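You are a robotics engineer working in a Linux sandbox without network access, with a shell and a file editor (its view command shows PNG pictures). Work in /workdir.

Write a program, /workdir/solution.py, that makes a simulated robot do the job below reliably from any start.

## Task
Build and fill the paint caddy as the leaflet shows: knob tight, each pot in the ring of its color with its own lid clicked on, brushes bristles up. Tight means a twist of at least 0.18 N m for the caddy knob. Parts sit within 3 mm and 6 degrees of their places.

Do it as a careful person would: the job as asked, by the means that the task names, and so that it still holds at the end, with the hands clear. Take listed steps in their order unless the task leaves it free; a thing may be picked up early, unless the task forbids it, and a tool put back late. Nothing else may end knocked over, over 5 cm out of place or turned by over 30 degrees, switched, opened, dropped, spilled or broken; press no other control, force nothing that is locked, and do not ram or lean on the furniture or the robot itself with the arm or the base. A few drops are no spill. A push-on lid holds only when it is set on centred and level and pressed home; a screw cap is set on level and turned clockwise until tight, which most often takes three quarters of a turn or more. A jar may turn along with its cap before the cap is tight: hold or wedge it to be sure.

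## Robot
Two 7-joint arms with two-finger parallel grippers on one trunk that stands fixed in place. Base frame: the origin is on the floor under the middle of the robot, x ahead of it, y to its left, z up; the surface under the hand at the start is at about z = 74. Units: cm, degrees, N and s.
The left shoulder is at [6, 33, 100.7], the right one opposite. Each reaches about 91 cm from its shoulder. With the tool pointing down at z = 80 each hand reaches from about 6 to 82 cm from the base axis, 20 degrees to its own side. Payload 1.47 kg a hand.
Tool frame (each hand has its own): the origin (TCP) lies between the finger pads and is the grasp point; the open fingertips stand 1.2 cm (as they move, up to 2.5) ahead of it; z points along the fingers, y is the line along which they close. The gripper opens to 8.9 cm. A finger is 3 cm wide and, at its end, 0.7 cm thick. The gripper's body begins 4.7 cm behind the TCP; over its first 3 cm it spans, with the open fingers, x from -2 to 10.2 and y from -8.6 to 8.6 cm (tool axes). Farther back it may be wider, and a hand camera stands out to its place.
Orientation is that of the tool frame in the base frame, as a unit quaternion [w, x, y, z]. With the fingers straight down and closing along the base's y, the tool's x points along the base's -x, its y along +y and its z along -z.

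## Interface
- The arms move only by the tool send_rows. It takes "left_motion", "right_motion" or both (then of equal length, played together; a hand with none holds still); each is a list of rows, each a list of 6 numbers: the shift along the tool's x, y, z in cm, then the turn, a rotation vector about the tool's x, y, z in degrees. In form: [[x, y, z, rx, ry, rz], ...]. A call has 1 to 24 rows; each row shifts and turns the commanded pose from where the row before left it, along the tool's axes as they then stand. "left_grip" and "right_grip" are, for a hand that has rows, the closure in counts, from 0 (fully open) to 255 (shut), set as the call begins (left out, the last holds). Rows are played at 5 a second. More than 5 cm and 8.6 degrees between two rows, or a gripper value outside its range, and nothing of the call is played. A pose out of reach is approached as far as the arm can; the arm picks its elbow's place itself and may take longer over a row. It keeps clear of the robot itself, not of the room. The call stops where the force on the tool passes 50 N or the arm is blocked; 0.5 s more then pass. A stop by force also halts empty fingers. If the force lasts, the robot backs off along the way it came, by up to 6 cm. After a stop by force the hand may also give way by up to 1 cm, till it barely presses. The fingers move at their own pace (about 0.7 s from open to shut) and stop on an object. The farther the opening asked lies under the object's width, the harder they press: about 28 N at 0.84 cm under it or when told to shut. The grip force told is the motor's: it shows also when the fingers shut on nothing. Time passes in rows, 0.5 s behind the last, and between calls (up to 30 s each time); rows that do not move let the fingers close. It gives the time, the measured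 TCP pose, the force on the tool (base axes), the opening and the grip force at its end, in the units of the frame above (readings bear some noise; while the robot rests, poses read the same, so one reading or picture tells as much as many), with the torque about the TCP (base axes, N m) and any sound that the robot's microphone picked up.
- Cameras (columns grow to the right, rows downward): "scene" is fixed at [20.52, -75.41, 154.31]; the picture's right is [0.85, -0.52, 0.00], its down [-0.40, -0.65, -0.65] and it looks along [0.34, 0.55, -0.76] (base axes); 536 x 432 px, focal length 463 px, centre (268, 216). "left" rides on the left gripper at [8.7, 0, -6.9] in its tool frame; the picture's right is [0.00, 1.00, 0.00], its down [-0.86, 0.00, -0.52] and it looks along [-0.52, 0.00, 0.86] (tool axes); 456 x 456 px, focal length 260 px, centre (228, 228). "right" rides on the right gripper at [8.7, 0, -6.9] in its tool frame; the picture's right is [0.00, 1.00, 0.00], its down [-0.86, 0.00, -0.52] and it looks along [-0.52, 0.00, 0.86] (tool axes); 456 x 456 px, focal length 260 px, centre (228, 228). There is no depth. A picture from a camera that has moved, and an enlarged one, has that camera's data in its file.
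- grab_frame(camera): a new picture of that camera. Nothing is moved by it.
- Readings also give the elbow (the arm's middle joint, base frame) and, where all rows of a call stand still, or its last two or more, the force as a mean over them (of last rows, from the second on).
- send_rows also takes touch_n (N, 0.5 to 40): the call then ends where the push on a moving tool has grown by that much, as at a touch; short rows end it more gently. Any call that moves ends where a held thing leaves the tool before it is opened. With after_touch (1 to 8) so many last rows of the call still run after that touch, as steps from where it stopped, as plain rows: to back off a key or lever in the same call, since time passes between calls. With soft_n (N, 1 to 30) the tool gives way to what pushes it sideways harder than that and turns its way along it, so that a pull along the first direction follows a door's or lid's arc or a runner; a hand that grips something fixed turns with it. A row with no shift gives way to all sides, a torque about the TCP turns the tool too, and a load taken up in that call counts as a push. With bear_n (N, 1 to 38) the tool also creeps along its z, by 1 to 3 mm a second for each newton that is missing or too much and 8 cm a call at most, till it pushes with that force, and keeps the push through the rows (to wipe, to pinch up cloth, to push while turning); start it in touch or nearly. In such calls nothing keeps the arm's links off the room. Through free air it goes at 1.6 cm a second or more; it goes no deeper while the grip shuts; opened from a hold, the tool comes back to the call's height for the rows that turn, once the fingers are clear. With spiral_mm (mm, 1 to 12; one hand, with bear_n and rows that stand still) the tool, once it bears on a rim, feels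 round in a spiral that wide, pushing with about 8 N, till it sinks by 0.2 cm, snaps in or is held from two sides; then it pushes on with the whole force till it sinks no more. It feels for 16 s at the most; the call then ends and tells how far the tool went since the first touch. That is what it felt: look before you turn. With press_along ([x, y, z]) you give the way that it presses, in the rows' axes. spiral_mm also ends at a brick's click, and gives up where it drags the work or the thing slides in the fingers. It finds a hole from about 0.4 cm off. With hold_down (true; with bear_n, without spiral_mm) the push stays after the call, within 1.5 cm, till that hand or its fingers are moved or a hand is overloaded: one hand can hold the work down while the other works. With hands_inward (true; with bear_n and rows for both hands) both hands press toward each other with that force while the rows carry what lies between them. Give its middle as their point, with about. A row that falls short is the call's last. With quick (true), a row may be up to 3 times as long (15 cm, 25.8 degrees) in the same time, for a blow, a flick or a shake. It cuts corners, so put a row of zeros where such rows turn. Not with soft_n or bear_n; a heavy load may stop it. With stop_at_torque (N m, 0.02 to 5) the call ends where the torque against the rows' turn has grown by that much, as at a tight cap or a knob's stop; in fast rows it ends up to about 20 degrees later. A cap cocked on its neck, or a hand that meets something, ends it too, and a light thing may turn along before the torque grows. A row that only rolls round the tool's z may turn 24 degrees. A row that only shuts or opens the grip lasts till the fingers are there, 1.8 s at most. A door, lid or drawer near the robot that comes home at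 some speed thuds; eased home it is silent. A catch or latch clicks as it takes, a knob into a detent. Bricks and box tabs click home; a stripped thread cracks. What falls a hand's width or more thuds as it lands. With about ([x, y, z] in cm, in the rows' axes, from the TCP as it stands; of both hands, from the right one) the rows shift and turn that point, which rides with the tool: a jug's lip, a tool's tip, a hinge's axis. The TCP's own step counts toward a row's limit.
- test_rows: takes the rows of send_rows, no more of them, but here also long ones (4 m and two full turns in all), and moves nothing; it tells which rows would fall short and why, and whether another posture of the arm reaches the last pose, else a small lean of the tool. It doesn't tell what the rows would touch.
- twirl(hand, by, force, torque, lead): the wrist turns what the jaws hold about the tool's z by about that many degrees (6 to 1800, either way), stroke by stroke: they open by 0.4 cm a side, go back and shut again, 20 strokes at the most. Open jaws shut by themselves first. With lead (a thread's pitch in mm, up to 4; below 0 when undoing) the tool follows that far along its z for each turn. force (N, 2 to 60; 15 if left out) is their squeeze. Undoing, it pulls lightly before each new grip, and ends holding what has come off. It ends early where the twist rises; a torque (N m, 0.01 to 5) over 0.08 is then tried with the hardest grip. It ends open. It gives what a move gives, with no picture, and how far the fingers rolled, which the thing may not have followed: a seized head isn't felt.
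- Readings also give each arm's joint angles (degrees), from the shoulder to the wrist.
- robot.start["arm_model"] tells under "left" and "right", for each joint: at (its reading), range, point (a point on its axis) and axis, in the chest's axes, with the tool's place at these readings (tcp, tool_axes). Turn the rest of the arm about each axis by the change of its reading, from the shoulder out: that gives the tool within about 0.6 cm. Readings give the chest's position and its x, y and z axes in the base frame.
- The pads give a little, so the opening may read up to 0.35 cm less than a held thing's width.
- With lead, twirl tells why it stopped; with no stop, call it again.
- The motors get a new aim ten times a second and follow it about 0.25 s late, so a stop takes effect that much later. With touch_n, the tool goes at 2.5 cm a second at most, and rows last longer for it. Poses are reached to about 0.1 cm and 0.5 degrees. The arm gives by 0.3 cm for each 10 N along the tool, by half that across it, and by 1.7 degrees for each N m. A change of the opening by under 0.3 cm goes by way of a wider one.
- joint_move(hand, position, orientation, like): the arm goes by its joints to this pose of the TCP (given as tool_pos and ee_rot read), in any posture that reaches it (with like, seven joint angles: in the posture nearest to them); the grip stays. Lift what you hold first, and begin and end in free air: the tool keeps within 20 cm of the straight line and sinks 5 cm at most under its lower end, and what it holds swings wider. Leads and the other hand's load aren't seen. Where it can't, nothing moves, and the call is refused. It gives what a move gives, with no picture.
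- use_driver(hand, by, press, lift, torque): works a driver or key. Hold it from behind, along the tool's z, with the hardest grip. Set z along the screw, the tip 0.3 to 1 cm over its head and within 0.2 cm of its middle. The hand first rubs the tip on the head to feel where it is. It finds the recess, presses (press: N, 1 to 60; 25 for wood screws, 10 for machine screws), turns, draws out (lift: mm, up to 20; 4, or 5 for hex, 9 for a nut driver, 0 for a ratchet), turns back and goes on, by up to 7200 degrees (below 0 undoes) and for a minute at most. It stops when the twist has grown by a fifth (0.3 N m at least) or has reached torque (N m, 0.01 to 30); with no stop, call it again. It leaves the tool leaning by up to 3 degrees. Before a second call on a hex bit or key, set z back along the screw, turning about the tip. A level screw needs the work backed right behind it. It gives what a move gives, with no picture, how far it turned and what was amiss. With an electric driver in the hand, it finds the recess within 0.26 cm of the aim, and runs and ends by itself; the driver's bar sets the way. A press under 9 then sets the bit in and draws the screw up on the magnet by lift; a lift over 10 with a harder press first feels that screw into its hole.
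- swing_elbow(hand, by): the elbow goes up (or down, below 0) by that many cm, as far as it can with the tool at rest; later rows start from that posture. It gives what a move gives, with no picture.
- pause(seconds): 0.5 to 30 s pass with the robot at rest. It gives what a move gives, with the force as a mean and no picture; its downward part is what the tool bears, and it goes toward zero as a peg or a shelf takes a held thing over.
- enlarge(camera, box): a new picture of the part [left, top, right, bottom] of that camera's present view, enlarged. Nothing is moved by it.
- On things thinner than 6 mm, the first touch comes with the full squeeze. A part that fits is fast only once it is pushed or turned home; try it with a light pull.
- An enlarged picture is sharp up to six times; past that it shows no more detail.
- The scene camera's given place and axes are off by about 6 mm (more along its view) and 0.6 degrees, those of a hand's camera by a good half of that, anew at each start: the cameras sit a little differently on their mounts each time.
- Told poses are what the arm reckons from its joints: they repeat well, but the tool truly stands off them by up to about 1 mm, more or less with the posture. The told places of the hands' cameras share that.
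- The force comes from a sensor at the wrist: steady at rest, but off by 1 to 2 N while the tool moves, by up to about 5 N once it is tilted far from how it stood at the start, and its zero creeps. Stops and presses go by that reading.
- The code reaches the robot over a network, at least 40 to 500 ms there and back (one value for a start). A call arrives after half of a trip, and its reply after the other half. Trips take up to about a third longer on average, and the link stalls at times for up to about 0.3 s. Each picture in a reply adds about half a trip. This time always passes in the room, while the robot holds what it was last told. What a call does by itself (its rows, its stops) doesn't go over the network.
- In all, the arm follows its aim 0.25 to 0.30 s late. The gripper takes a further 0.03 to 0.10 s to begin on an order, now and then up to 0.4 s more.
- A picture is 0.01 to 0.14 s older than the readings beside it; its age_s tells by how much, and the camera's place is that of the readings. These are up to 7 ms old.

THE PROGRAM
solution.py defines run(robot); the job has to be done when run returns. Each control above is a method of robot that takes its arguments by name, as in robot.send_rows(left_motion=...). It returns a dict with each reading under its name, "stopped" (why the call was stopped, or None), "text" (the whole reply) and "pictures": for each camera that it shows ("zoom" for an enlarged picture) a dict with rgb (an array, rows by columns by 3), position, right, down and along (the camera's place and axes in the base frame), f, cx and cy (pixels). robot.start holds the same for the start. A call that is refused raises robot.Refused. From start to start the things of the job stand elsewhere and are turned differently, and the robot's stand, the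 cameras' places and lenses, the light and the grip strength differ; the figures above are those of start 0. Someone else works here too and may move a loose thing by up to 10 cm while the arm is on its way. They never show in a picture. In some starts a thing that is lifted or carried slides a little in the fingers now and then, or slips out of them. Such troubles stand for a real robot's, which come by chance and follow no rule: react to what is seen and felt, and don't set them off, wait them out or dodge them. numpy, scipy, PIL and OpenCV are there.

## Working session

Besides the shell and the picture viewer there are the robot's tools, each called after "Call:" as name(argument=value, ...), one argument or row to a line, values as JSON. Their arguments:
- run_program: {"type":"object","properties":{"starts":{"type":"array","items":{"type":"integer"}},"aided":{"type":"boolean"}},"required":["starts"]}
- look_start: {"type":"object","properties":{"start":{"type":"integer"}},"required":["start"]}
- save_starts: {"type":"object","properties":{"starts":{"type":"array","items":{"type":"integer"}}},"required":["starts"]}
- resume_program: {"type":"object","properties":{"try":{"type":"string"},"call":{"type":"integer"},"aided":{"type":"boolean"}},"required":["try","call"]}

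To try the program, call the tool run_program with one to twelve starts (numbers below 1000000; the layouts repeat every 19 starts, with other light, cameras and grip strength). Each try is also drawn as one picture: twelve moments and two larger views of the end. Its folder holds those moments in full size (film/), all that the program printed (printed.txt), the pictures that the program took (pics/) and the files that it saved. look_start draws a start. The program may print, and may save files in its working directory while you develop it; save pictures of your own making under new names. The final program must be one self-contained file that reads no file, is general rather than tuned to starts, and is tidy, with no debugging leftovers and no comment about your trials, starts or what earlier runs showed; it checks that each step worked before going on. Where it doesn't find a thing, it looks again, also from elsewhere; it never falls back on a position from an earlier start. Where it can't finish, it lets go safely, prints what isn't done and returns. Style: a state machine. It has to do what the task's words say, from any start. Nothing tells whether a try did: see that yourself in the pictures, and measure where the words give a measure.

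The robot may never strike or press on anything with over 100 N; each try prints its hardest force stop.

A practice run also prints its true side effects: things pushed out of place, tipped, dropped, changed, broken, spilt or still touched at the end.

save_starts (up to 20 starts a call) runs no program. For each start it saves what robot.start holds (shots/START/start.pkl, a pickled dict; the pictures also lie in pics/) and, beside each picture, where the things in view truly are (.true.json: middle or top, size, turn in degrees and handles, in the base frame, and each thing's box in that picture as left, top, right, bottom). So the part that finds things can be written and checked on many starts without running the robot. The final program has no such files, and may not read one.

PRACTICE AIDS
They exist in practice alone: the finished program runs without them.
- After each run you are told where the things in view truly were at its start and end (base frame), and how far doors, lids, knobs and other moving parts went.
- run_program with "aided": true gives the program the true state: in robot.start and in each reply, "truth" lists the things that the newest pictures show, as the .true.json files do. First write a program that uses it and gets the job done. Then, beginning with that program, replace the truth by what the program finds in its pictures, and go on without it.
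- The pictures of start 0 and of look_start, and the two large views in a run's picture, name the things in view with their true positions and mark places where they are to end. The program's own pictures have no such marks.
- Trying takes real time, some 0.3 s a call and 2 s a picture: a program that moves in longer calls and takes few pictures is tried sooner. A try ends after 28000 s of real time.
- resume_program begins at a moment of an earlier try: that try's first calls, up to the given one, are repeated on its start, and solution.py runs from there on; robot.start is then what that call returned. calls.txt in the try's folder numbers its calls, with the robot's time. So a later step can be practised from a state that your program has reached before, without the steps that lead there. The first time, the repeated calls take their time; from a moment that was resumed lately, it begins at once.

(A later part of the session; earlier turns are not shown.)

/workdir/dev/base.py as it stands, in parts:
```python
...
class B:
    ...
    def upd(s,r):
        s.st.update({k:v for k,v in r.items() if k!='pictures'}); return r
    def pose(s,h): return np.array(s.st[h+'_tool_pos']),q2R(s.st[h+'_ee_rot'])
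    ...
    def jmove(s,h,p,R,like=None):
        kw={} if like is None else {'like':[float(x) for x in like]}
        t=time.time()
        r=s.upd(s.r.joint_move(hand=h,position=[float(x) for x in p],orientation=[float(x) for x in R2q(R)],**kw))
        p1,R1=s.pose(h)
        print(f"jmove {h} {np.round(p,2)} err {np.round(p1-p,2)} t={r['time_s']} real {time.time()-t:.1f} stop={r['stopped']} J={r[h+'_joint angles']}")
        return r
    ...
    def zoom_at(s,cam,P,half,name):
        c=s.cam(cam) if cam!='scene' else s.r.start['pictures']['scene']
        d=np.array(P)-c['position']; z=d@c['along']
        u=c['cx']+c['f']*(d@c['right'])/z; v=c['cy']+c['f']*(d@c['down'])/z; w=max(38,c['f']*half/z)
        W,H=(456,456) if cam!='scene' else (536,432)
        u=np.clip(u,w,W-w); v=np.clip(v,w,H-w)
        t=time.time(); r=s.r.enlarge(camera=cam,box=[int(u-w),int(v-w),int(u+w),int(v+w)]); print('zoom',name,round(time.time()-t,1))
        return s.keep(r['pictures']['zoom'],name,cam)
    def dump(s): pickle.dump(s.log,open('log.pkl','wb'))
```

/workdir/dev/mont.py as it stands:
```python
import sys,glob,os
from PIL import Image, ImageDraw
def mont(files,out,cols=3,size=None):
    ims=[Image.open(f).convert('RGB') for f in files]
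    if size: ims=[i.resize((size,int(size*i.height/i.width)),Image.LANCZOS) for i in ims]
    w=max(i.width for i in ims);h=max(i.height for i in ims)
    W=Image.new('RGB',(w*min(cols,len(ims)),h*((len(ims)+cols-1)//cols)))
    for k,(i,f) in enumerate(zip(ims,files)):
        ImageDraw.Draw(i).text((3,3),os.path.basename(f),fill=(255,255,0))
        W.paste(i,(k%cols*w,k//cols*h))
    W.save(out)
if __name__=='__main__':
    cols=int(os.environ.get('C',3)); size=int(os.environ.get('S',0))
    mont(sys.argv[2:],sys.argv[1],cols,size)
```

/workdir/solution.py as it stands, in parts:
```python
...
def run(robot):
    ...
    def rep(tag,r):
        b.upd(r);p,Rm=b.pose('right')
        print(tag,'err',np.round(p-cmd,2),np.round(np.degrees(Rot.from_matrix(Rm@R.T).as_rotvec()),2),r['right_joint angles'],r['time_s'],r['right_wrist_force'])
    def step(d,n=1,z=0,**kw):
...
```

```bash
cd /workdir; d=$(ls -d runs/* | tail -1); head -45 $d/printed.txt
```

```text
move left [ 40.  40. 105.] err [-0.02  0.01 -0.07] ang 0.23 t=2.2 real 1.5 stop=None F=[0.6, -0.4, -0.3] open=8.88 pics=[] J=[30.3, -31.8, -32.5, 127.5, -16.5, 80.5, -175.3]
jmove right [ 57. -12. 100.] err [ 0.03 -0.03 -0.03] t=7.4 real 3.2 stop=None J=[37.1, 15.4, -17.1, 92.9, 4.7, 72.3, 79.2]
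p err [ 0.   -0.01 -0.04] [ 0.1  -0.06  0.16] [37.2, 15.3, -17.1, 93.0, 4.7, 72.3, 79.1] 9.0 [0.0, -0.3, -0.1]
[0.05 0.   0.  ] err [-0.05 -0.01 -0.04] [ 0.1  -0.06  0.16] [37.2, 15.3, -17.1, 93.0, 4.7, 72.3, 79.1] 9.8 [-0.3, -0.1, -0.3]
[0.05 0.   0.  ] err [-0.05  0.08 -0.03] [ 0.1  -0.06  0.16] [37.2, 15.5, -17.1, 92.7, 4.7, 72.4, 79.1] 10.7 [-0.2, 0.0, 0.1]
[0.05 0.   0.  ] err [ 0.01 -0.01 -0.04] [ 0.1  -0.06  0.16] [37.1, 15.6, -17.1, 92.6, 4.8, 72.4, 79.0] 11.6 [-0.3, -0.2, 0.0]
[0.05 0.   0.  ] err [-0.05 -0.01 -0.04] [ 0.1  -0.06  0.16] [37.1, 15.6, -17.1, 92.6, 4.8, 72.4, 79.0] 12.4 [-0.3, 0.0, 0.1]
[0.05 0.   0.  ] err [-0.1   0.   -0.04] [ 0.1  -0.06  0.16] [37.1, 15.6, -17.1, 92.6, 4.8, 72.4, 79.0] 13.3 [-0.1, -0.1, -0.1]
[-0.05  0.    0.  ] err [-0.05  0.   -0.04] [ 0.1  -0.06  0.16] [37.1, 15.6, -17.1, 92.6, 4.8, 72.4, 79.0] 14.2 [-0.3, -0.3, -0.2]
[-0.05  0.    0.  ] err [ 0.    0.   -0.04] [ 0.1  -0.06  0.16] [37.1, 15.6, -17.1, 92.6, 4.8, 72.4, 79.0] 15.1 [-0.2, -0.2, -0.1]
[-0.05  0.    0.  ] err [ 0.05  0.   -0.04] [ 0.1  -0.06  0.16] [37.1, 15.6, -17.1, 92.6, 4.8, 72.4, 79.0] 16.0 [-0.2, -0.2, 0.0]
[-0.05  0.    0.  ] err [ 0.03  0.07 -0.04] [ 0.1  -0.06  0.16] [37.2, 15.5, -17.1, 92.8, 4.7, 72.4, 79.1] 16.8 [0.0, -0.2, -0.2]
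[-0.05  0.    0.  ] err [ 0.   -0.05 -0.03] [ 0.1  -0.06  0.16] [37.1, 15.3, -17.1, 93.0, 4.7, 72.3, 79.1] 17.7 [-0.1, -0.3, -0.3]
[0.  0.1 0. ] err [-0.04  0.02 -0.02] [ 0.1  -0.06  0.16] [37.2, 15.4, -17.0, 92.9, 4.7, 72.3, 79.3] 18.6 [0.1, -0.3, -0.4]
[0.  0.1 0. ] err [ 0.03 -0.01 -0.04] [ 0.1  -0.06  0.16] [37.2, 15.5, -17.0, 92.7, 4.7, 72.4, 79.3] 19.5 [0.0, 0.0, 0.2]
[0.  0.1 0. ] err [ 0.    0.05 -0.03] [ 0.1  -0.06  0.16] [37.3, 15.6, -17.0, 92.6, 4.7, 72.4, 79.4] 20.4 [0.1, -0.1, 0.0]
[0.  0.1 0. ] err [ 0.05  0.   -0.06] [ 0.1  -0.06  0.16] [37.3, 15.8, -16.9, 92.4, 4.8, 72.5, 79.5] 21.2 [0.0, -0.1, -0.3]
[ 0.  -0.1  0. ] err [-0.01  0.02 -0.05] [ 0.1  -0.06  0.16] [37.3, 15.6, -17.0, 92.6, 4.7, 72.4, 79.4] 22.1 [0.3, -0.2, 0.0]
[ 0.  -0.1  0. ] err [ 0.03 -0.02 -0.06] [ 0.1  -0.06  0.16] [37.2, 15.5, -17.0, 92.7, 4.7, 72.4, 79.3] 23.0 [-0.1, 0.0, 0.1]
[ 0.  -0.1  0. ] err [-0.04  0.   -0.04] [ 0.1  -0.06  0.16] [37.2, 15.3, -17.0, 93.0, 4.7, 72.3, 79.3] 23.9 [-0.1, 0.3, -0.2]
[ 0.  -0.1  0. ] err [-0.01 -0.06 -0.04] [ 0.1  -0.06  0.16] [37.1, 15.3, -17.1, 93.0, 4.7, 72.3, 79.1] 24.8 [-0.1, 0.0, -0.3]
[ 0.  0. -3.] err [0.01 0.01 0.04] [ 0.1  -0.06  0.16] [37.0, 16.1, -16.7, 96.7, 5.0, 67.8, 78.9] 25.6 [0.4, 0.0, 0.2]
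p err [0.   0.01 0.02] [ 0.1  -0.06  0.16] [37.0, 16.1, -16.7, 96.7, 4.9, 67.8, 79.0] 27.2 [0.3, 0.0, -0.1]
[ 0.  0. -3.] err [-0.01  0.    0.  ] [0.   0.   0.16] [36.8, 17.4, -16.4, 100.0, 5.4, 63.3, 78.6] 28.5 [0.1, 0.0, 0.0]
p err [-0.01  0.    0.01] [ 0.1  -0.06  0.16] [36.9, 17.4, -16.4, 100.1, 5.4, 63.2, 78.6] 30.1 [0.1, -0.1, 0.1]
[0. 0. 6.] err [0.   0.02 0.02] [ 0.1  -0.06  0.16] [36.6, 15.3, -16.4, 92.9, 4.5, 72.3, 79.3] 31.3 [-0.1, -0.2, 0.1]
p err [-0.02  0.02  0.04] [ 0.1  -0.06  0.16] [36.6, 15.3, -16.4, 92.9, 4.5, 72.4, 79.3] 32.9 [0.1, -0.1, -0.2]
[ 0.  0. -3.] err [ 0.04  0.04 -0.05] [0.   0.   0.16] [36.5, 16.2, -16.1, 96.7, 4.8, 67.7, 79.1] 34.9 [0.0, -0.1, -0.1]
p err [ 0.04  0.03 -0.03] [ 0.1  -0.06  0.16] [36.5, 16.2, -16.1, 96.7, 4.8, 67.7, 79.1] 36.5 [0.0, -0.2, -0.2]
[ 0.  0. -3.] err [ 0.02  0.01 -0.07] [0.   0.   0.16] [36.3, 17.4, -15.8, 100.1, 5.2, 63.2, 78.7] 38.4 [-0.3, 0.0, 0.1]
p err [ 0.02  0.01 -0.03] [ 0.1  -0.06  0.16] [36.3, 17.3, -15.8, 100.1, 5.2, 63.2, 78.8] 40.0 [0.0, 0.0, -0.4]
[  5. -10.   6.] err [-0.02  0.   -0.07] [0.06 0.1  0.16] [26.8, 19.7, -19.2, 87.4, 6.7, 74.1, 66.6] 41.3 [-0.1, 0.3, 0.2]
p err [-0.01 -0.03 -0.02] [ 0.1  -0.06  0.1 ] [26.8, 19.6, -19.2, 87.4, 6.6, 74.0, 66.7] 42.9 [-0.1, 0.0, -0.3]
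[-5. 10.  0.] err [-0.01 -0.12  0.01] [-0.06 -0.1  -0.  ] [35.5, 15.1, -15.2, 93.1, 4.0, 72.3, 79.6] 44.2 [0.0, -0.4, -0.4]
p err [-0.01  0.02  0.  ] [ 0.1  -0.06  0.1 ] [35.5, 15.2, -15.1, 93.0, 4.1, 72.3, 79.6] 45.8 [-0.1, -0.2, -0.2]
[ 0.  0. -2.] err [-0.03  0.03 -0.01] [ 0.1  -0.06  0.1 ] [35.4, 15.7, -14.9, 95.6, 4.3, 69.2, 79.4] 47.3 [-0.1, -0.1, 0.0]
p err [-0.03  0.03 -0.01] [ 0.1  -0.06  0.1 ] [35.4, 15.7, -14.9, 95.6, 4.3, 69.2, 79.4] 48.9 [-0.2, -0.1, 0.0]
[-15. -10.   0.] err [-0.02 -0.04  0.01] [ 0.1  -0.06  0.1 ] [36.1, -19.5, -17.3, 133.5, -6.2, 65.2, 82.3] 51.0 [-0.1, -0.1, -0.1]
p err [ 0.   -0.02  0.  ] [ 0.1  -0.06  0.1 ] [36.1, -19.4, -17.3, 133.5, -6.2, 65.2, 82.3] 52.6 [0.0, -0.2, -0.1]
[15. 10.  0.] err [-0.01  0.05 -0.02] [ 0.1  -0.06  0.1 ] [36.3, 15.8, -15.9, 95.5, 4.6, 69.3, 79.2] 54.7 [-0.3, 0.0, 0.0]
p err [-0.02  0.04 -0.02] [ 0.1  -0.06  0.1 ] [36.3, 15.7, -15.9, 95.6, 4.6, 69.2, 79.2] 56.3 [0.1, 0.0, -0.1]
[ 0.  0. -1.] err [0.01 0.05 0.02] [0.  0.  0.1] [36.2, 16.1, -15.8, 96.7, 4.7, 67.8, 79.1] 57.1 [0.1, 0.2, -0.2]
[ 0.  0. -1.] err [-0.03 -0.07 -0.03] [ 0.1  -0.06  0.1 ] [36.2, 16.4, -15.8, 98.1, 4.8, 66.2, 79.0] 58.0 [0.1, -0.1, 0.1]
[ 0.  0. -1.] err [ 0.01 -0.05  0.06] [ 0.1  -0.06  0.1 ] [36.1, 16.8, -15.7, 99.0, 4.9, 64.8, 78.9] 58.9 [-0.2, -0.2, -0.1]
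[ 0.  0. -1.] err [0.   0.02 0.04] [ 0.1  -0.06  0.1 ] [36.1, 17.3, -15.5, 100.1, 5.1, 63.3, 78.8] 59.8 [0.0, -0.3, 0.2]
```

```bash
cd /workdir; cat > dev/p0.py <<'E'
def att(yaw,lean=0): return Rot.from_euler('ZY',[yaw,-lean],degrees=True).as_matrix()@np.diag([1.,-1,-1])
def cnt(w): return int(np.clip(round(255*(1-w/8.89)),0,255))
class A:
    def __init__(s,b,h):
        s.b=b;s.h=h;s.p,s.R=b.pose(h)
    def rep(s,tag,r):
        s.b.upd(r);h=s.h;p,R=s.b.pose(h)
        extra=[l for l in r['text'].split('\n') if not l.startswith(('left_','right_','chest','time_s','left joints','right joints'))]
        print(tag,'t',r['time_s'],'p',p,'err',np.round(p-s.p,2),'F',r[h+'_wrist_force'],'M',r[h+'_moment'],'o',r[h+'_opening'],r[h+'_gripper_force'],'|',r['stopped'],extra)
        return r
    def sync(s): s.p,s.R=s.b.pose(s.h)
    def go(s,p,R=None,w=None,step=4,still=0,**kw):
        p=np.array(p,float);R=s.R if R is None else R
        rows=s.b.rows(s.p,s.R,p,R,step)+[[0]*6]*still
        s.p,s.R=p,R
        for i in range(0,len(rows),24):
            a={s.h+'_motion':rows[i:i+24]}
            if w is not None: a[s.h+'_grip']=cnt(w)
            r=s.rep('go',s.b.r.send_rows(**a,**kw))
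            if r['stopped']: s.sync(); break
        return r
    def dz(s,d,**kw): return s.go(s.p+[0,0,d],**kw)
    def jaw(s,w): return s.rep('jaw',s.b.r.send_rows(**{s.h+'_motion':[[0]*6],s.h+'_grip':cnt(w)}))
    def jm(s,p,R,like):
        s.b.jmove(s.h,np.array(p,float),R,like); s.p,s.R=np.array(p,float),R
    def shot(s,name,P=None,half=5):
        s.b.zoom_at(s.h,s.p+[0,0,-3] if P is None else P,half,name)
    def pick(s,xy,ztip,w,yaw,lift):
        s.go([*xy,max(s.p[2],88)],att(yaw),w=w+1.6)
        s.go([*xy,ztip+2.45],touch_n=5)
        s.jaw(0); s.dz(lift)
E
cat > dev/p1.py <<'E'
def run(robot):
    b=B(robot);L=A(b,'left');Rt=A(b,'right')
    Rt.jm([40,-45,105],att(0),[-20,0,0,110,0,70,0])
    L.jm([45,15,100],att(-60),[25,0,0,110,0,70,-35])
    C=np.array([56.88,-9.18]); o=np.array([.13,-.1])
    print('SPACER')
    L.pick(o+[49.16,10.0],77.9,2.3,-50,17); L.go([*C,97.5],att(-91)); L.shot('sp0',half=7)
    L.dz(-3); L.go([*C,83.6],touch_n=4,step=1); L.shot('sp1'); L.jaw(3.5); L.dz(12); L.shot('sp2',[*C,81],8)
    print('HOLDER')
    L.pick(o+[71.25,19.77],74.9,2.3,-69.6,17); L.go([*C,94.5],att(-91)); L.shot('h0',half=7)
    L.dz(-2); L.go([*C,84],touch_n=4,step=1); L.shot('h1'); L.jaw(3.5); L.dz(10); L.shot('h2',[*C,81],8)
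    print('GRIP')
    L.pick(o+[69.2,28.23],76,2.7,-70,18); L.go([*C,96],att(-91)); L.shot('g0',half=7)
    L.dz(-2); L.go([*C,87],touch_n=4,step=1); L.shot('g1'); L.jaw(4); L.dz(8); L.shot('g2',[*C,83],8)
    print('KNOB')
    L.pick(o+[49.62,31.14],75,3,-70,18); L.go([*C,95],att(-91)); L.shot('k0',half=7)
    L.dz(-2); L.go([*C,90],touch_n=3,step=.5); L.shot('k1')
    for i in range(4):
        r=L.rep('twirl',robot.twirl(hand='left',by=1440,torque=.25,lead=1.0)); L.sync(); L.shot(f'k{2+i}',[*C,84],10)
        if 'tight' in r['text'] or r['stopped']: break
    b.dump()
E
cat dev/base.py dev/p0.py dev/p1.py > solution.py
```

```text
(no output)
```

Call:
run_program(
  starts=[12],
)

```text
start 12: the program ran to its end; ended at 262 s after 53 calls; force stops 0; side effects: none; picture: runs/008_start12/film.png
truly, at the start (base frame, cm): caddy base middle [56.9, -9.2, 81.0], turned -91.0 degrees; red paint pot middle [47.6, 18.3, 75.9], turned -129.0 degrees; orange paint pot middle [42.3, 30.5, 75.9], turned -148.0 degrees; yellow paint pot middle [42.4, -2.1, 75.9], turned 15.0 degrees; green paint pot middle [55.3, 10.9, 75.9], turned 82.0 degrees; blue paint pot middle [30.6, 7.2, 75.9], turned 121.0 degrees; purple paint pot middle [61.5, 15.9, 75.9], turned 70.0 degrees; spacer tube middle [49.3, 9.9, 76.6], turned 66.0 degrees; brush holder middle [71.4, 19.7, 74.9], turned -70.0 degrees; carrying grip middle [69.3, 28.1, 76.0], turned 58.0 degrees; chubby brush middle [65.6, -24.5, 83.1], turned 92.0 degrees; chubby brush middle [65.8, -30.0, 83.1], turned 162.0 degrees; chubby brush middle [65.9, -35.5, 83.1], turned -128.0 degrees; chubby brush middle [66.1, -41.0, 83.1], turned -58.0 degrees; red pot lid middle [52.0, -25.0, 74.6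], turned 39.0 degrees; orange pot lid middle [34.0, -32.9, 74.6], turned 131.0 degrees
truly, at the end (base frame, cm): caddy base middle [56.9, -9.2, 81.0], turned -91.0 degrees; red paint pot middle [47.6, 18.3, 75.9], turned -129.0 degrees; orange paint pot middle [42.3, 30.5, 75.9], turned -148.0 degrees; yellow paint pot middle [42.4, -2.1, 75.9], turned 15.0 degrees; green paint pot middle [55.3, 10.9, 75.9], turned 82.0 degrees; blue paint pot middle [30.6, 7.2, 75.9], turned 121.0 degrees; purple paint pot middle [61.5, 15.9, 75.9], turned 70.0 degrees; spacer tube middle [56.9, -9.2, 78.4], turned 14.0 degrees; brush holder middle [56.9, -9.2, 81.9], turned -91.0 degrees; carrying grip middle [61.5, 26.4, 76.0], turned 57.0 degrees; chubby brush middle [65.6, -24.5, 83.1], turned 92.0 degrees; chubby brush middle [65.8, -30.0, 83.1], turned 162.0 degrees; chubby brush middle [65.9, -35.5, 83.1], turned -128.0 degrees; chubby brush middle [66.1, -41.0, 83.1], turned -58.0 degrees; red pot lid middle [52.0, -25.0, 74.6], turned 39.0 degrees; orange pot lid middle [34.0, -32.9, 74.6], turned 131.0 degrees
6.9 p [56.87 -9.21 90.41] err [-0.01 -0.03  3.41] F [-0.1, -0.1, 1.1] M [0.01, -0.04, -0.01] o 0.0 22.2 | stopped in row 5 (left hand): the force on the tool changed by as much as was asked; the commanded pose now lies on the row's line, as far along as the tool got ["stopped in row 5 (left hand): the force on the tool changed by as much as was asked; the commanded pose now lies on the row's line, as far along as the tool got"]
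zoom g1 0.9
jaw t 78.5 p [56.8  -9.22 90.42] err [-0.07 -0.01  0.01] F [-0.2, -0.2, 0.2] M [0.04, -0.03, 0.0] o 4.0 0.1 | None []
go t 79.7 p [56.79 -9.25 98.4 ] err [-0.08 -0.04 -0.01] F [-0.2, 0.3, 0.6] M [-0.02, -0.01, 0.0] o 4.0 0.1 | None []
zoom g2 0.7
KNOB
go t 82.8 p [49.62 31.1  98.28] err [-0.13  0.06 -0.13] F [-0.5, 0.1, 0.5] M [0.0, -0.07, 0.0] o 4.59 0.1 | None []
go t 91.9 p [49.7  31.04 77.42] err [-0.05  0.   -0.03] F [-0.2, -0.5, -0.2] M [0.09, -0.04, 0.0] o 4.59 0.1 | None []
jaw t 93.2 p [49.72 31.04 77.44] err [-0.03  0.   -0.01] F [-0.5, -0.6, 0.5] M [0.1, -0.03, 0.0] o 2.96 27.6 | None []
go t 94.9 p [49.63 31.09 95.4 ] err [-0.12  0.05 -0.05] F [-0.3, -0.1, 0.0] M [0.01, -0.03, -0.01] o 2.96 28.0 | None []
go t 98.6 p [56.85 -9.09 95.12] err [-0.03  0.09  0.12] F [-0.5, -0.1, -0.9] M [0.03, -0.07, -0.01] o 2.96 27.8 | None []
zoom k0 1.0
go t 100.5 p [56.75 -9.2  92.94] err [-0.13 -0.02 -0.06] F [-0.4, 0.1, -0.6] M [-0.01, -0.04, 0.0] o 2.96 28.1 | None []
go t 102.3 p [56.89 -9.18 90.79] err [0.01 0.   0.79] F [2.8, -2.2, -7.0] M [-0.02, -0.09, 0.0] o 2.96 27.9 | stopped in row 6 (left hand): the force on the tool changed by as much as was asked; the commanded pose now lies on the row's line, as far along as the tool got ["stopped in row 6 (left hand): the force on the tool changed by as much as was asked; the commanded pose now lies on the row's line, as far along as the tool got"]
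zoom k1 0.8
twirl t 164.9 p [56.88 -9.11 90.97] err [-0.01  0.07  0.18] F [-0.5, -0.3, 0.2] M [0.04, -0.07, 0.0] o 4.44 0.1 | None ['fingers rolled: 1020.0', 'strokes: 7']
zoom k2 1.0
twirl t 225.8 p [56.86 -9.1  90.66] err [-0.02  0.01 -0.31] F [-0.6, -0.4, 0.2] M [0.07, -0.08, -0.01] o 4.4 0.0 | None ['fingers rolled: 900.0', 'strokes: 6']
zoom k3 1.2
twirl t 261.4 p [56.96 -9.05 90.48] err [ 0.1   0.05 -0.18] F [-0.8, 0.1, 0.2] M [0.0, -0.11, -0.01] o 4.37 0.0 | the twist at the wrist rose to the torque asked for ['fingers rolled: 308.0', 'strokes: 4', 'stopped: the twist at the wrist rose to the torque asked for']
zoom k4 1.2
```

```bash
cd /workdir; d=$(ls -d runs/* | tail -1); grep -v '^zoom' $d/printed.txt | head -50;  C=4 S=400 python3 dev/mont.py /tmp/a.png $d/z_{sp,h,g,k}?.png
```

```text
jmove right [ 40. -45. 105.] err [-0.01  0.01 -0.02] t=3.2 real 1.8 stop=None J=[-18.5, -23.1, -0.8, 126.0, -0.2, 77.1, -19.0]
jmove left [ 45.  15. 100.] err [0.04 0.   0.04] t=6.3 real 1.6 stop=None J=[23.0, -8.7, 1.6, 120.9, 0.4, 67.8, -35.4]
SPACER
go t 8.0 p [49.3   9.9  99.95] err [ 0.01  0.   -0.05] F [-0.1, -0.1, 0.0] M [0.02, -0.02, 0.0] o 3.89 0.0 | None []
go t 16.5 p [49.31  9.93 80.28] err [ 0.02  0.03 -0.07] F [-0.2, -0.4, 0.9] M [0.06, -0.03, 0.01] o 3.89 0.0 | None []
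jaw t 17.6 p [49.31  9.91 80.4 ] err [0.02 0.01 0.05] F [-0.3, 0.0, 0.3] M [0.02, -0.03, 0.0] o 2.26 28.2 | None []
go t 19.2 p [49.24  9.92 97.28] err [-0.05  0.02 -0.07] F [-0.3, -0.6, 0.4] M [0.09, -0.04, 0.0] o 2.26 27.7 | None []
go t 21.1 p [56.9  -9.23 97.5 ] err [ 0.02 -0.05  0.  ] F [-0.2, -0.3, 0.5] M [0.04, -0.04, 0.0] o 2.26 27.8 | None []
go t 23.1 p [56.91 -9.16 94.56] err [0.03 0.02 0.06] F [-0.2, -0.1, -0.1] M [0.02, -0.03, 0.0] o 2.26 27.8 | None []
go t 28.1 p [56.93 -9.16 83.67] err [0.05 0.02 0.07] F [-0.4, 0.3, -0.1] M [-0.03, -0.04, 0.0] o 2.26 27.9 | None []
jaw t 30.3 p [56.92 -9.17 83.59] err [ 0.04  0.01 -0.01] F [-0.2, -0.3, 0.6] M [0.05, -0.03, 0.0] o 3.44 0.1 | None []
go t 31.6 p [56.82 -9.15 95.5 ] err [-0.06  0.03 -0.1 ] F [-0.1, -0.8, -0.2] M [0.13, -0.01, -0.01] o 3.44 0.0 | None []
HOLDER
go t 34.3 p [71.34 19.64 95.53] err [-0.04 -0.03 -0.07] F [-0.2, -0.3, 1.0] M [0.05, -0.02, -0.02] o 3.85 0.0 | None []
go t 42.3 p [71.35 19.69 77.3 ] err [-0.03  0.02 -0.05] F [0.0, 0.4, 0.4] M [-0.04, 0.0, 0.0] o 3.85 0.1 | None []
jaw t 43.6 p [71.36 19.69 77.33] err [-0.02  0.02 -0.02] F [0.2, 0.1, 0.9] M [-0.01, 0.01, 0.0] o 2.29 28.2 | None []
go t 46.1 p [71.38 19.66 94.24] err [ 0.   -0.01 -0.11] F [-0.5, -0.8, 0.6] M [0.13, -0.07, 0.0] o 2.29 27.7 | None []
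go t 48.6 p [56.89 -9.1  94.36] err [ 0.01  0.08 -0.14] F [0.0, 0.0, -0.1] M [0.02, -0.02, -0.01] o 2.29 27.7 | None []
go t 49.7 p [56.93 -9.13 92.52] err [0.05 0.05 0.02] F [0.2, -0.4, 0.4] M [0.07, 0.04, 0.0] o 2.29 27.6 | None []
go t 54.1 p [56.96 -9.14 84.33] err [0.08 0.04 0.33] F [-0.6, -0.5, 0.7] M [0.07, -0.1, 0.0] o 2.29 28.0 | stopped in row 9 (left hand): the force on the tool changed by as much as was asked; the commanded pose now lies on the row's line, as far along as the tool got ["stopped in row 9 (left hand): the force on the tool changed by as much as was asked; the commanded pose now lies on the row's line, as far along as the tool got"]
jaw t 56.2 p [56.79 -9.2  84.46] err [-0.17 -0.06  0.13] F [-0.4, 0.1, 0.6] M [0.0, -0.04, 0.0] o 3.44 0.1 | None []
go t 57.5 p [56.83 -9.17 94.35] err [-0.13 -0.03  0.02] F [-0.2, -0.3, 0.2] M [0.06, -0.02, 0.0] o 3.44 0.0 | None []
GRIP
go t 60.4 p [69.25 28.02 94.4 ] err [-0.08 -0.11  0.07] F [-0.1, -0.4, 0.0] M [0.05, -0.01, -0.01] o 4.25 0.0 | None []
go t 67.5 p [69.28 28.09 78.56] err [-0.05 -0.04  0.11] F [-0.2, -0.1, 0.6] M [0.03, -0.04, 0.01] o 4.25 0.1 | None []
jaw t 68.7 p [69.28 28.08 78.56] err [-0.05 -0.05  0.11] F [-0.5, -0.2, 0.3] M [0.04, -0.08, 0.0] o 0.0 23.0 | None []
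go t 70.6 p [69.24 28.04 96.57] err [-0.09 -0.09  0.12] F [-0.1, -0.2, 0.5] M [0.04, -0.02, 0.0] o 0.0 22.8 | None []
go t 73.2 p [56.88 -9.18 96.07] err [0.   0.   0.07] F [0.1, -0.7, 0.3] M [0.12, 0.01, 0.0] o 0.0 22.5 | None []
go t 74.4 p [56.83 -9.26 94.06] err [-0.05 -0.08  0.06] F [-0.5, -0.1, 0.5] M [0.03, -0.07, -0.01] o 0.0 22.7 | None []
go t 76.9 p [56.87 -9.21 90.41] err [-0.01 -0.03  3.41] F [-0.1, -0.1, 1.1] M [0.01, -0.04, -0.01] o 0.0 22.2 | stopped in row 5 (left hand): the force on the tool changed by as much as was asked; the commanded pose now lies on the row's line, as far along as the tool got ["stopped in row 5 (left hand): the force on the tool changed by as much as was asked; the commanded pose now lies on the row's line, as far along as the tool got"]
jaw t 78.5 p [56.8  -9.22 90.42] err [-0.07 -0.01  0.01] F [-0.2, -0.2, 0.2] M [0.04, -0.03, 0.0] o 4.0 0.1 | None []
go t 79.7 p [56.79 -9.25 98.4 ] err [-0.08 -0.04 -0.01] F [-0.2, 0.3, 0.6] M [-0.02, -0.01, 0.0] o 4.0 0.1 | None []
KNOB
go t 82.8 p [49.62 31.1  98.28] err [-0.13  0.06 -0.13] F [-0.5, 0.1, 0.5] M [0.0, -0.07, 0.0] o 4.59 0.1 | None []
go t 91.9 p [49.7  31.04 77.42] err [-0.05  0.   -0.03] F [-0.2, -0.5, -0.2] M [0.09, -0.04, 0.0] o 4.59 0.1 | None []
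jaw t 93.2 p [49.72 31.04 77.44] err [-0.03  0.   -0.01] F [-0.5, -0.6, 0.5] M [0.1, -0.03, 0.0] o 2.96 27.6 | None []
go t 94.9 p [49.63 31.09 95.4 ] err [-0.12  0.05 -0.05] F [-0.3, -0.1, 0.0] M [0.01, -0.03, -0.01] o 2.96 28.0 | None []
go t 98.6 p [56.85 -9.09 95.12] err [-0.03  0.09  0.12] F [-0.5, -0.1, -0.9] M [0.03, -0.07, -0.01] o 2.96 27.8 | None []
go t 100.5 p [56.75 -9.2  92.94] err [-0.13 -0.02 -0.06] F [-0.4, 0.1, -0.6] M [-0.01, -0.04, 0.0] o 2.96 28.1 | None []
go t 102.3 p [56.89 -9.18 90.79] err [0.01 0.   0.79] F [2.8, -2.2, -7.0] M [-0.02, -0.09, 0.0] o 2.96 27.9 | stopped in row 6 (left hand): the force on the tool changed by as much as was asked; the commanded pose now lies on the row's line, as far along as the tool got ["stopped in row 6 (left hand): the force on the tool changed by as much as was asked; the commanded pose now lies on the row's line, as far along as the tool got"]
twirl t 164.9 p [56.88 -9.11 90.97] err [-0.01  0.07  0.18] F [-0.5, -0.3, 0.2] M [0.04, -0.07, 0.0] o 4.44 0.1 | None ['fingers rolled: 1020.0', 'strokes: 7']
twirl t 225.8 p [56.86 -9.1  90.66] err [-0.02  0.01 -0.31] F [-0.6, -0.4, 0.2] M [0.07, -0.08, -0.01] o 4.4 0.0 | None ['fingers rolled: 900.0', 'strokes: 6']
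twirl t 261.4 p [56.96 -9.05 90.48] err [ 0.1   0.05 -0.18] F [-0.8, 0.1, 0.2] M [0.0, -0.11, -0.01] o 4.37 0.0 | the twist at the wrist rose to the torque asked for ['fingers rolled: 308.0', 'strokes: 4', 'stopped: the twist at the wrist rose to the torque asked for']
```

View /tmp/a.png

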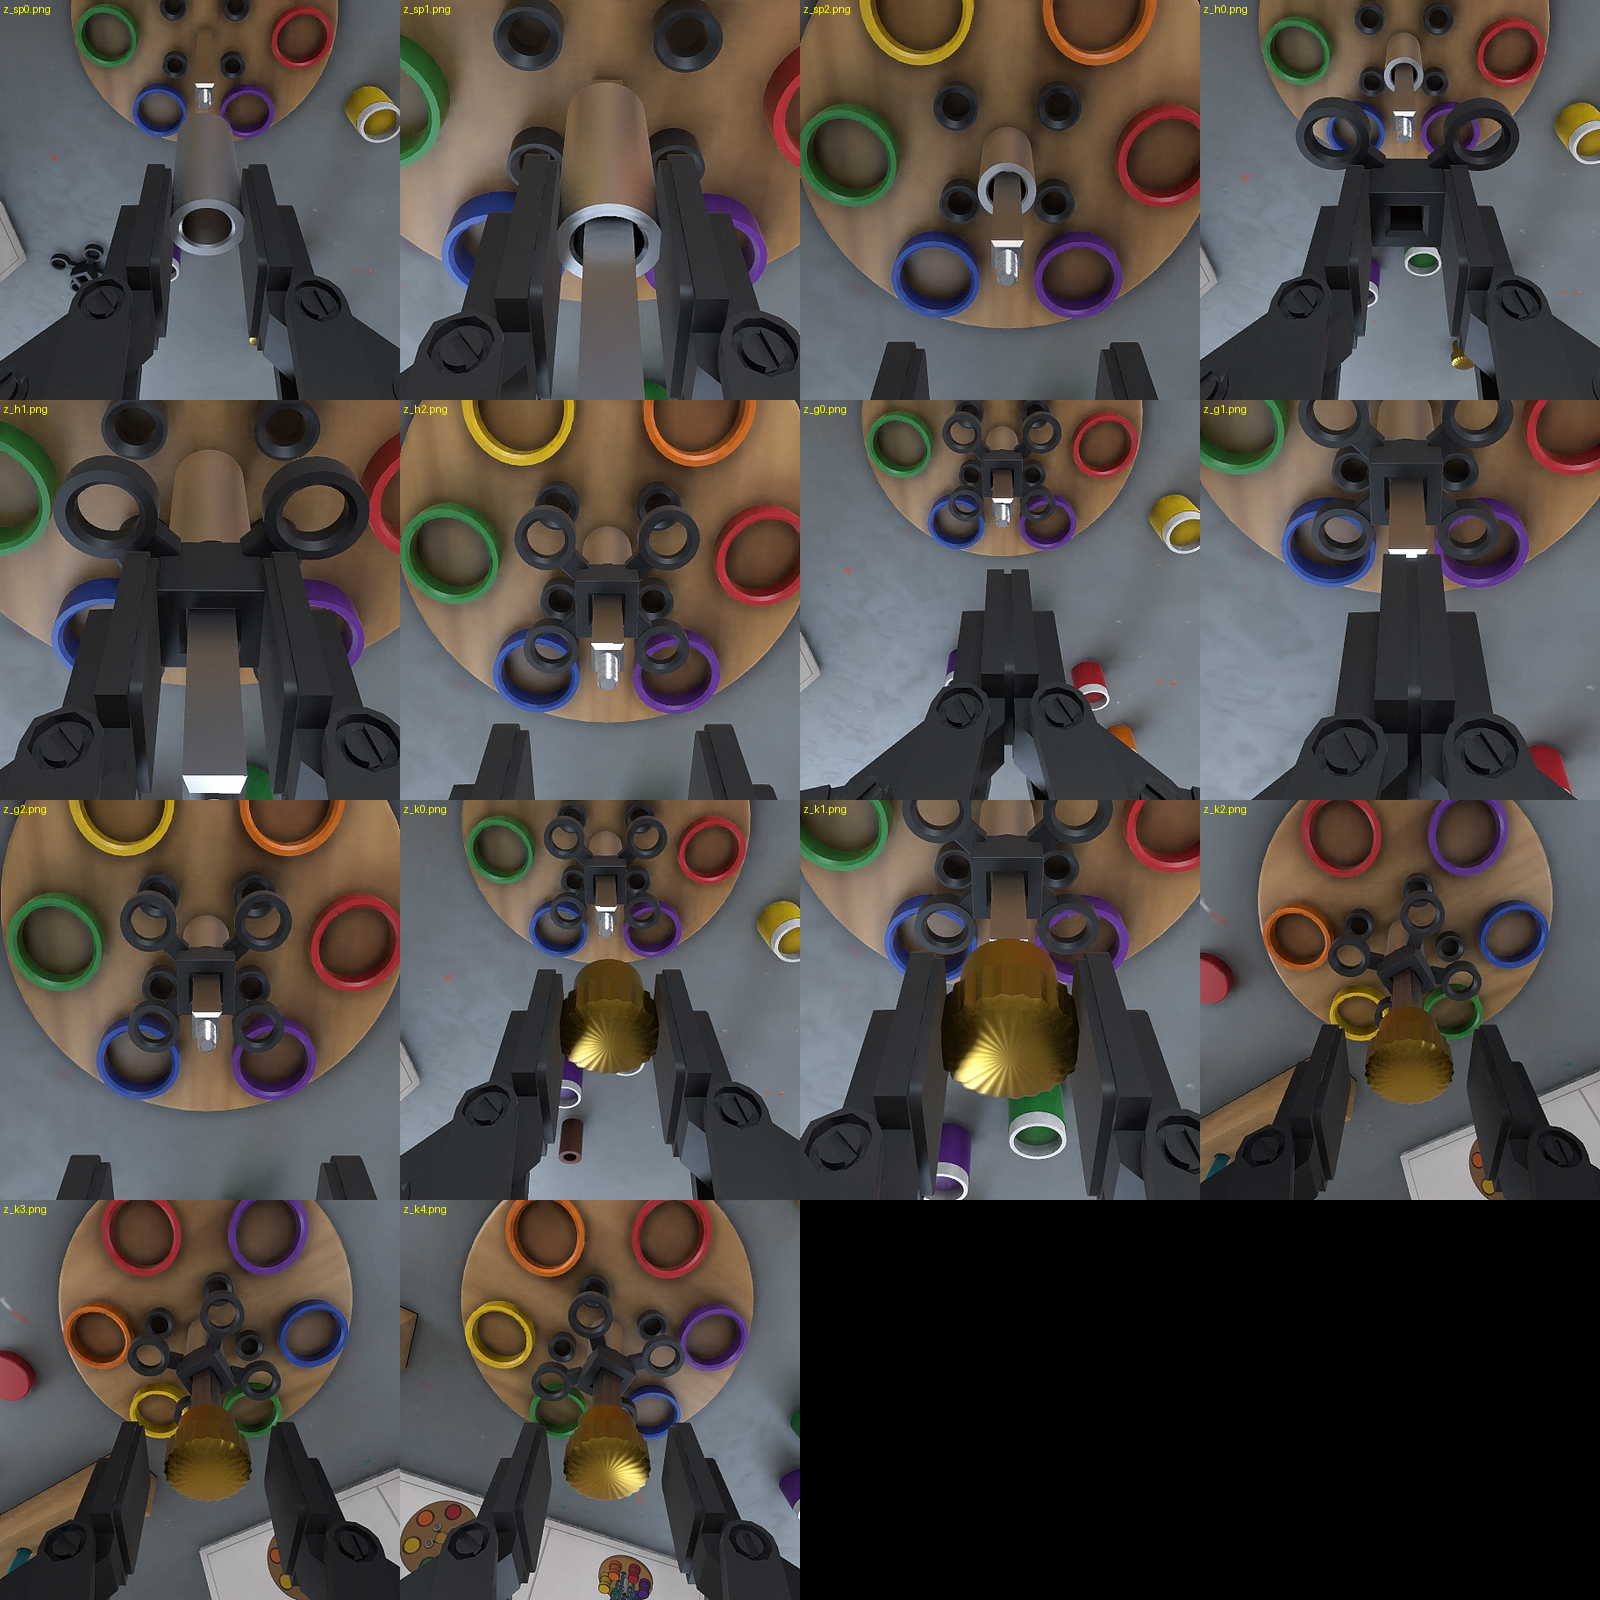

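```bash
cd /workdir; cat > dev/p1.py <<'E'
def run(robot):
    b=B(robot);L=A(b,'left');Rt=A(b,'right')
    Rt.jm([40,-45,105],att(0),[-20,0,0,110,0,70,0])
    L.jm([45,15,100],att(-60),[25,0,0,110,0,70,-35])
    C=np.array([56.88,-9.18]); o=np.array([.13,-.1])
    def where(n):
        t=robot.grab_frame(camera='scene')['truth']
        t=t['things'] if isinstance(t,dict) else t
        print([(x['name'],x['centre']) for x in t if n in x['name']])
        return [np.array(x['centre'][:2]) for x in t if x['name']==n][0]
    print('SPACER')
    L.pick(o+[49.16,10.0],77.9,2.3,-50,17); L.go([*C,97.5],att(-91))
    L.dz(-3); L.go([*C,83.6],touch_n=4,step=1); L.jaw(3.5); L.dz(12)
    print('HOLDER')
    L.pick(o+[71.25,19.77],74.9,2.3,-69.6,17); L.go([*C,94.5],att(-91))
    L.dz(-2); L.go([*C,84],touch_n=4,step=1); L.jaw(3.5); L.dz(10)
    print('GRIP')
    L.go([69.3,28.1,94.4],att(-70)); L.go([69.3,28.1,86]); g=where('carrying grip')
    L.pick(g,76,2.7,-70,18); L.go([*C,96],att(-91)); L.shot('g0',half=7)
    L.dz(-2); L.go([*C,87],touch_n=4,step=1); L.shot('g1'); L.jaw(4); L.dz(8); L.shot('g2',[*C,83],8)
    print('KNOB')
    L.pick(o+[49.62,31.14],75,3,-70,18); L.go([*C,95],att(-91))
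    L.dz(-2); L.go([*C,90],touch_n=3,step=.5); L.shot('k1')
    for i in range(5):
        t=time.time(); r=L.rep('twirl',robot.twirl(hand='left',by=1440,torque=.25,lead=1.0)); print(time.time()-t); L.sync(); L.shot(f'k{2+i}',[*C,84],10)
        if r['stopped']: break
    L.dz(8)
    print('POT')
    L.jm([47.6,18.3,98],att(-60),[25,0,0,110,0,70,-35])
    ring=C+7.3*np.array([np.cos(np.radians(179)),np.sin(np.radians(179))])
    L.pick(o+[47.52,18.45],75.7,3.6,-90,18); L.go([*ring,96],att(-179)); L.go([*ring,85]); L.shot('p0',half=7)
    L.dz(-3); L.go([*ring,79.5],touch_n=4,step=.5); L.shot('p1'); L.jaw(4.8); L.dz(16)
    L.go([40,40,105],att(-60))
    print('LID')
    Rt.go([52,-25,98],att(-100)); g=where('red pot lid')
    Rt.pick(g,74.3,4.1,-100,18); Rt.go([*ring,94],att(-110)); Rt.go([*ring,87]); Rt.shot('l0',half=7)
    Rt.dz(-3); Rt.go([*ring,80.5],touch_n=3,step=.5); Rt.shot('l1')
    for i in range(12):
        r=Rt.dz(-.1,still=2)
        if abs(r['right_wrist_force'][2])>35: break
    Rt.shot('l2'); Rt.dz(.5); Rt.jaw(5.3); Rt.dz(5); Rt.shot('l3',[*ring,79],4); Rt.dz(18)
    print('BRUSH')
    g=np.array([65.6,-24.5])
    Rt.go([*g,100],att(0),w=3); Rt.shot('b0',[*g,85],10); Rt.go([*g,88.8],touch_n=5); Rt.jaw(0); Rt.shot('b1',half=9); Rt.dz(17)
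    a=np.radians(-91+45); s=C+3.2*np.array([np.cos(a),np.sin(a)])
    Rt.go([*s,106],att(-46)); Rt.go([*s,100]); Rt.shot('b2',half=9); Rt.shot('b3',[*s,84],3)
    Rt.go([*s,89.5],touch_n=3,step=.5); Rt.shot('b4',half=9); Rt.jaw(2.6); Rt.dz(10); Rt.shot('b5',[*C,84],11)
    b.zoom_at('scene',[*C,83],13,'z')
    b.dump()
E
sed -i "s/'|',r\['stopped'\],extra)/'|',(r['stopped'] or '')[:60],[e[:90] for e in extra if not e.startswith('stopped in')])/" dev/p0.py
cat dev/base.py dev/p0.py dev/p1.py > solution.py
```

```text
(no output)
```

Call:
run_program(
  starts=[12],
  aided=true,
)

```text
start 12: the program ran to its end; ended at 365 s after 110 calls; force stops 0; side effects: none; picture: runs/009_start12/film.png
truly, at the start (base frame, cm): caddy base middle [56.9, -9.2, 81.0], turned -91.0 degrees; red paint pot middle [47.6, 18.3, 75.9], turned -129.0 degrees; orange paint pot middle [42.3, 30.5, 75.9], turned -148.0 degrees; yellow paint pot middle [42.4, -2.1, 75.9], turned 15.0 degrees; green paint pot middle [55.3, 10.9, 75.9], turned 82.0 degrees; blue paint pot middle [30.6, 7.2, 75.9], turned 121.0 degrees; purple paint pot middle [61.5, 15.9, 75.9], turned 70.0 degrees; spacer tube middle [49.3, 9.9, 76.6], turned 66.0 degrees; brush holder middle [71.4, 19.7, 74.9], turned -70.0 degrees; carrying grip middle [69.3, 28.1, 76.0], turned 58.0 degrees; chubby brush middle [65.6, -24.5, 83.1], turned 92.0 degrees; chubby brush middle [65.8, -30.0, 83.1], turned 162.0 degrees; chubby brush middle [65.9, -35.5, 83.1], turned -128.0 degrees; chubby brush middle [66.1, -41.0, 83.1], turned -58.0 degrees; red pot lid middle [52.0, -25.0, 74.6], turned 39.0 degrees; orange pot lid middle [34.0, -32.9, 74.6], turned 131.0 degrees
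truly, at the end (base frame, cm): caddy base middle [56.9, -9.2, 81.0], turned -91.0 degrees; red paint pot middle [49.6, -9.0, 77.7], turned 142.0 degrees; orange paint pot middle [42.3, 30.5, 75.9], turned -148.0 degrees; yellow paint pot middle [42.4, -2.1, 75.9], turned 15.0 degrees; green paint pot middle [55.3, 10.9, 75.9], turned 82.0 degrees; blue paint pot middle [30.6, 7.2, 75.9], turned 121.0 degrees; purple paint pot middle [61.5, 15.9, 75.9], turned 70.0 degrees; spacer tube middle [56.9, -9.1, 78.4], turned 12.0 degrees; brush holder middle [56.9, -9.2, 81.9], turned -91.0 degrees; carrying grip middle [56.9, -9.2, 84.8], turned 37.0 degrees; chubby brush middle [59.1, -11.5, 84.4], turned 46.0 degrees; chubby brush middle [65.8, -30.0, 83.1], turned 162.0 degrees; chubby brush middle [65.9, -35.5, 83.1], turned -128.0 degrees; chubby brush middle [66.1, -41.0, 83.1], turned -58.0 degrees; red pot lid middle [49.6, -9.0, 79.5], turned 32.0 degrees; orange pot lid middle [34.0, -32.9, 74.6], turned 131.0 degrees
t 327.9 p [49.65 -8.98 81.66] err [0.02 0.03 0.56] F [-2.6, -1.5, 9.9] M [0.08, 0.13, 0.02] o 4.07 28.1 |  []
go t 329.2 p [49.66 -8.96 81.65] err [0.03 0.05 0.65] F [-3.5, -1.3, 11.9] M [-0.03, 0.11, 0.01] o 4.07 27.2 |  []
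go t 330.4 p [49.69 -8.94 81.61] err [0.06 0.07 0.71] F [-4.4, -1.6, 13.4] M [-0.05, 0.07, 0.0] o 4.07 27.6 |  []
go t 331.7 p [49.7  -8.93 81.53] err [0.07 0.08 0.73] F [-4.7, -2.0, 14.3] M [-0.01, 0.08, -0.02] o 4.07 27.9 |  []
go t 333.0 p [49.69 -8.89 81.41] err [0.06 0.12 0.71] F [-5.0, -1.8, 14.3] M [-0.03, 0.06, -0.02] o 4.03 27.5 |  []
go t 334.2 p [49.68 -8.88 81.41] err [0.05 0.13 0.81] F [-5.0, -1.3, 15.7] M [0.03, 0.03, 0.0] o 4.03 27.3 |  []
go t 335.5 p [49.68 -8.88 81.4 ] err [0.05 0.13 0.9 ] F [-5.8, -1.5, 17.6] M [-0.03, 0.06, 0.01] o 4.03 28.0 |  []
zoom l2 1.0
go t 336.7 p [49.67 -8.9  81.41] err [0.04 0.11 0.41] F [-1.6, 0.7, 7.4] M [0.06, -0.06, 0.02] o 4.03 28.0 |  []
jaw t 338.2 p [49.66 -8.92 81.42] err [0.03 0.09 0.42] F [0.0, -0.1, -0.1] M [0.01, -0.01, 0.01] o 5.33 0.2 |  []
go t 339.2 p [49.68 -9.07 86.01] err [ 0.05 -0.06  0.01] F [0.2, -0.5, -0.5] M [0.04, 0.01, 0.02] o 5.33 0.1 |  []
zoom l3 1.2
go t 341.3 p [ 49.59  -8.99 103.95] err [-0.04  0.02 -0.05] F [-0.2, -0.3, -0.6] M [0.02, -0.03, 0.01] o 5.33 0.0 |  []
BRUSH
go t 344.8 p [ 65.61 -24.46 100.05] err [0.01 0.04 0.05] F [0.0, -0.1, -0.2] M [0.0, 0.01, 0.02] o 3.0 0.0 |  []
zoom b0 1.0
go t 350.2 p [ 65.53 -24.52  88.94] err [-0.07 -0.02  0.14] F [-0.2, -0.3, -0.4] M [0.04, -0.02, 0.02] o 3.0 0.1 |  []
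jaw t 351.3 p [ 65.52 -24.52  88.94] err [-0.08 -0.02  0.14] F [-0.5, -0.1, -0.3] M [0.0, -0.07, 0.02] o 1.29 27.6 |  []
zoom b1 1.1
go t 353.2 p [ 65.57 -24.49 105.82] err [-0.03  0.01  0.02] F [0.0, 0.0, -0.9] M [0.0, -0.01, 0.02] o 1.29 27.9 |  []
go t 355.1 p [ 59.12 -11.48 106.09] err [0.02 0.   0.09] F [-0.2, -0.3, -0.8] M [0.03, -0.03, 0.01] o 1.29 28.2 |  []
go t 356.3 p [ 59.11 -11.45 100.07] err [0.01 0.03 0.07] F [-0.1, 0.0, -0.1] M [-0.01, -0.01, 0.02] o 1.29 27.8 |  []
zoom b2 1.1
zoom b3 1.2
go t 361.9 p [ 59.15 -11.49  90.13] err [ 0.05 -0.01  0.63] F [-0.2, -0.1, 0.3] M [0.05, -0.12, 0.02] o 1.29 27.9 | stopped in row 21 (right hand): the force on the tool change []
zoom b4 1.0
jaw t 363.3 p [ 59.15 -11.49  90.12] err [ 0.    0.   -0.01] F [-0.4, -0.1, -0.2] M [0.0, -0.05, 0.02] o 2.63 0.0 |  []
go t 364.6 p [ 59.1  -11.56 100.01] err [-0.05 -0.07 -0.12] F [-0.4, -0.2, -1.1] M [0.0, -0.05, 0.03] o 2.63 0.0 |  []
zoom b5 1.1
zoom z 1.3
```

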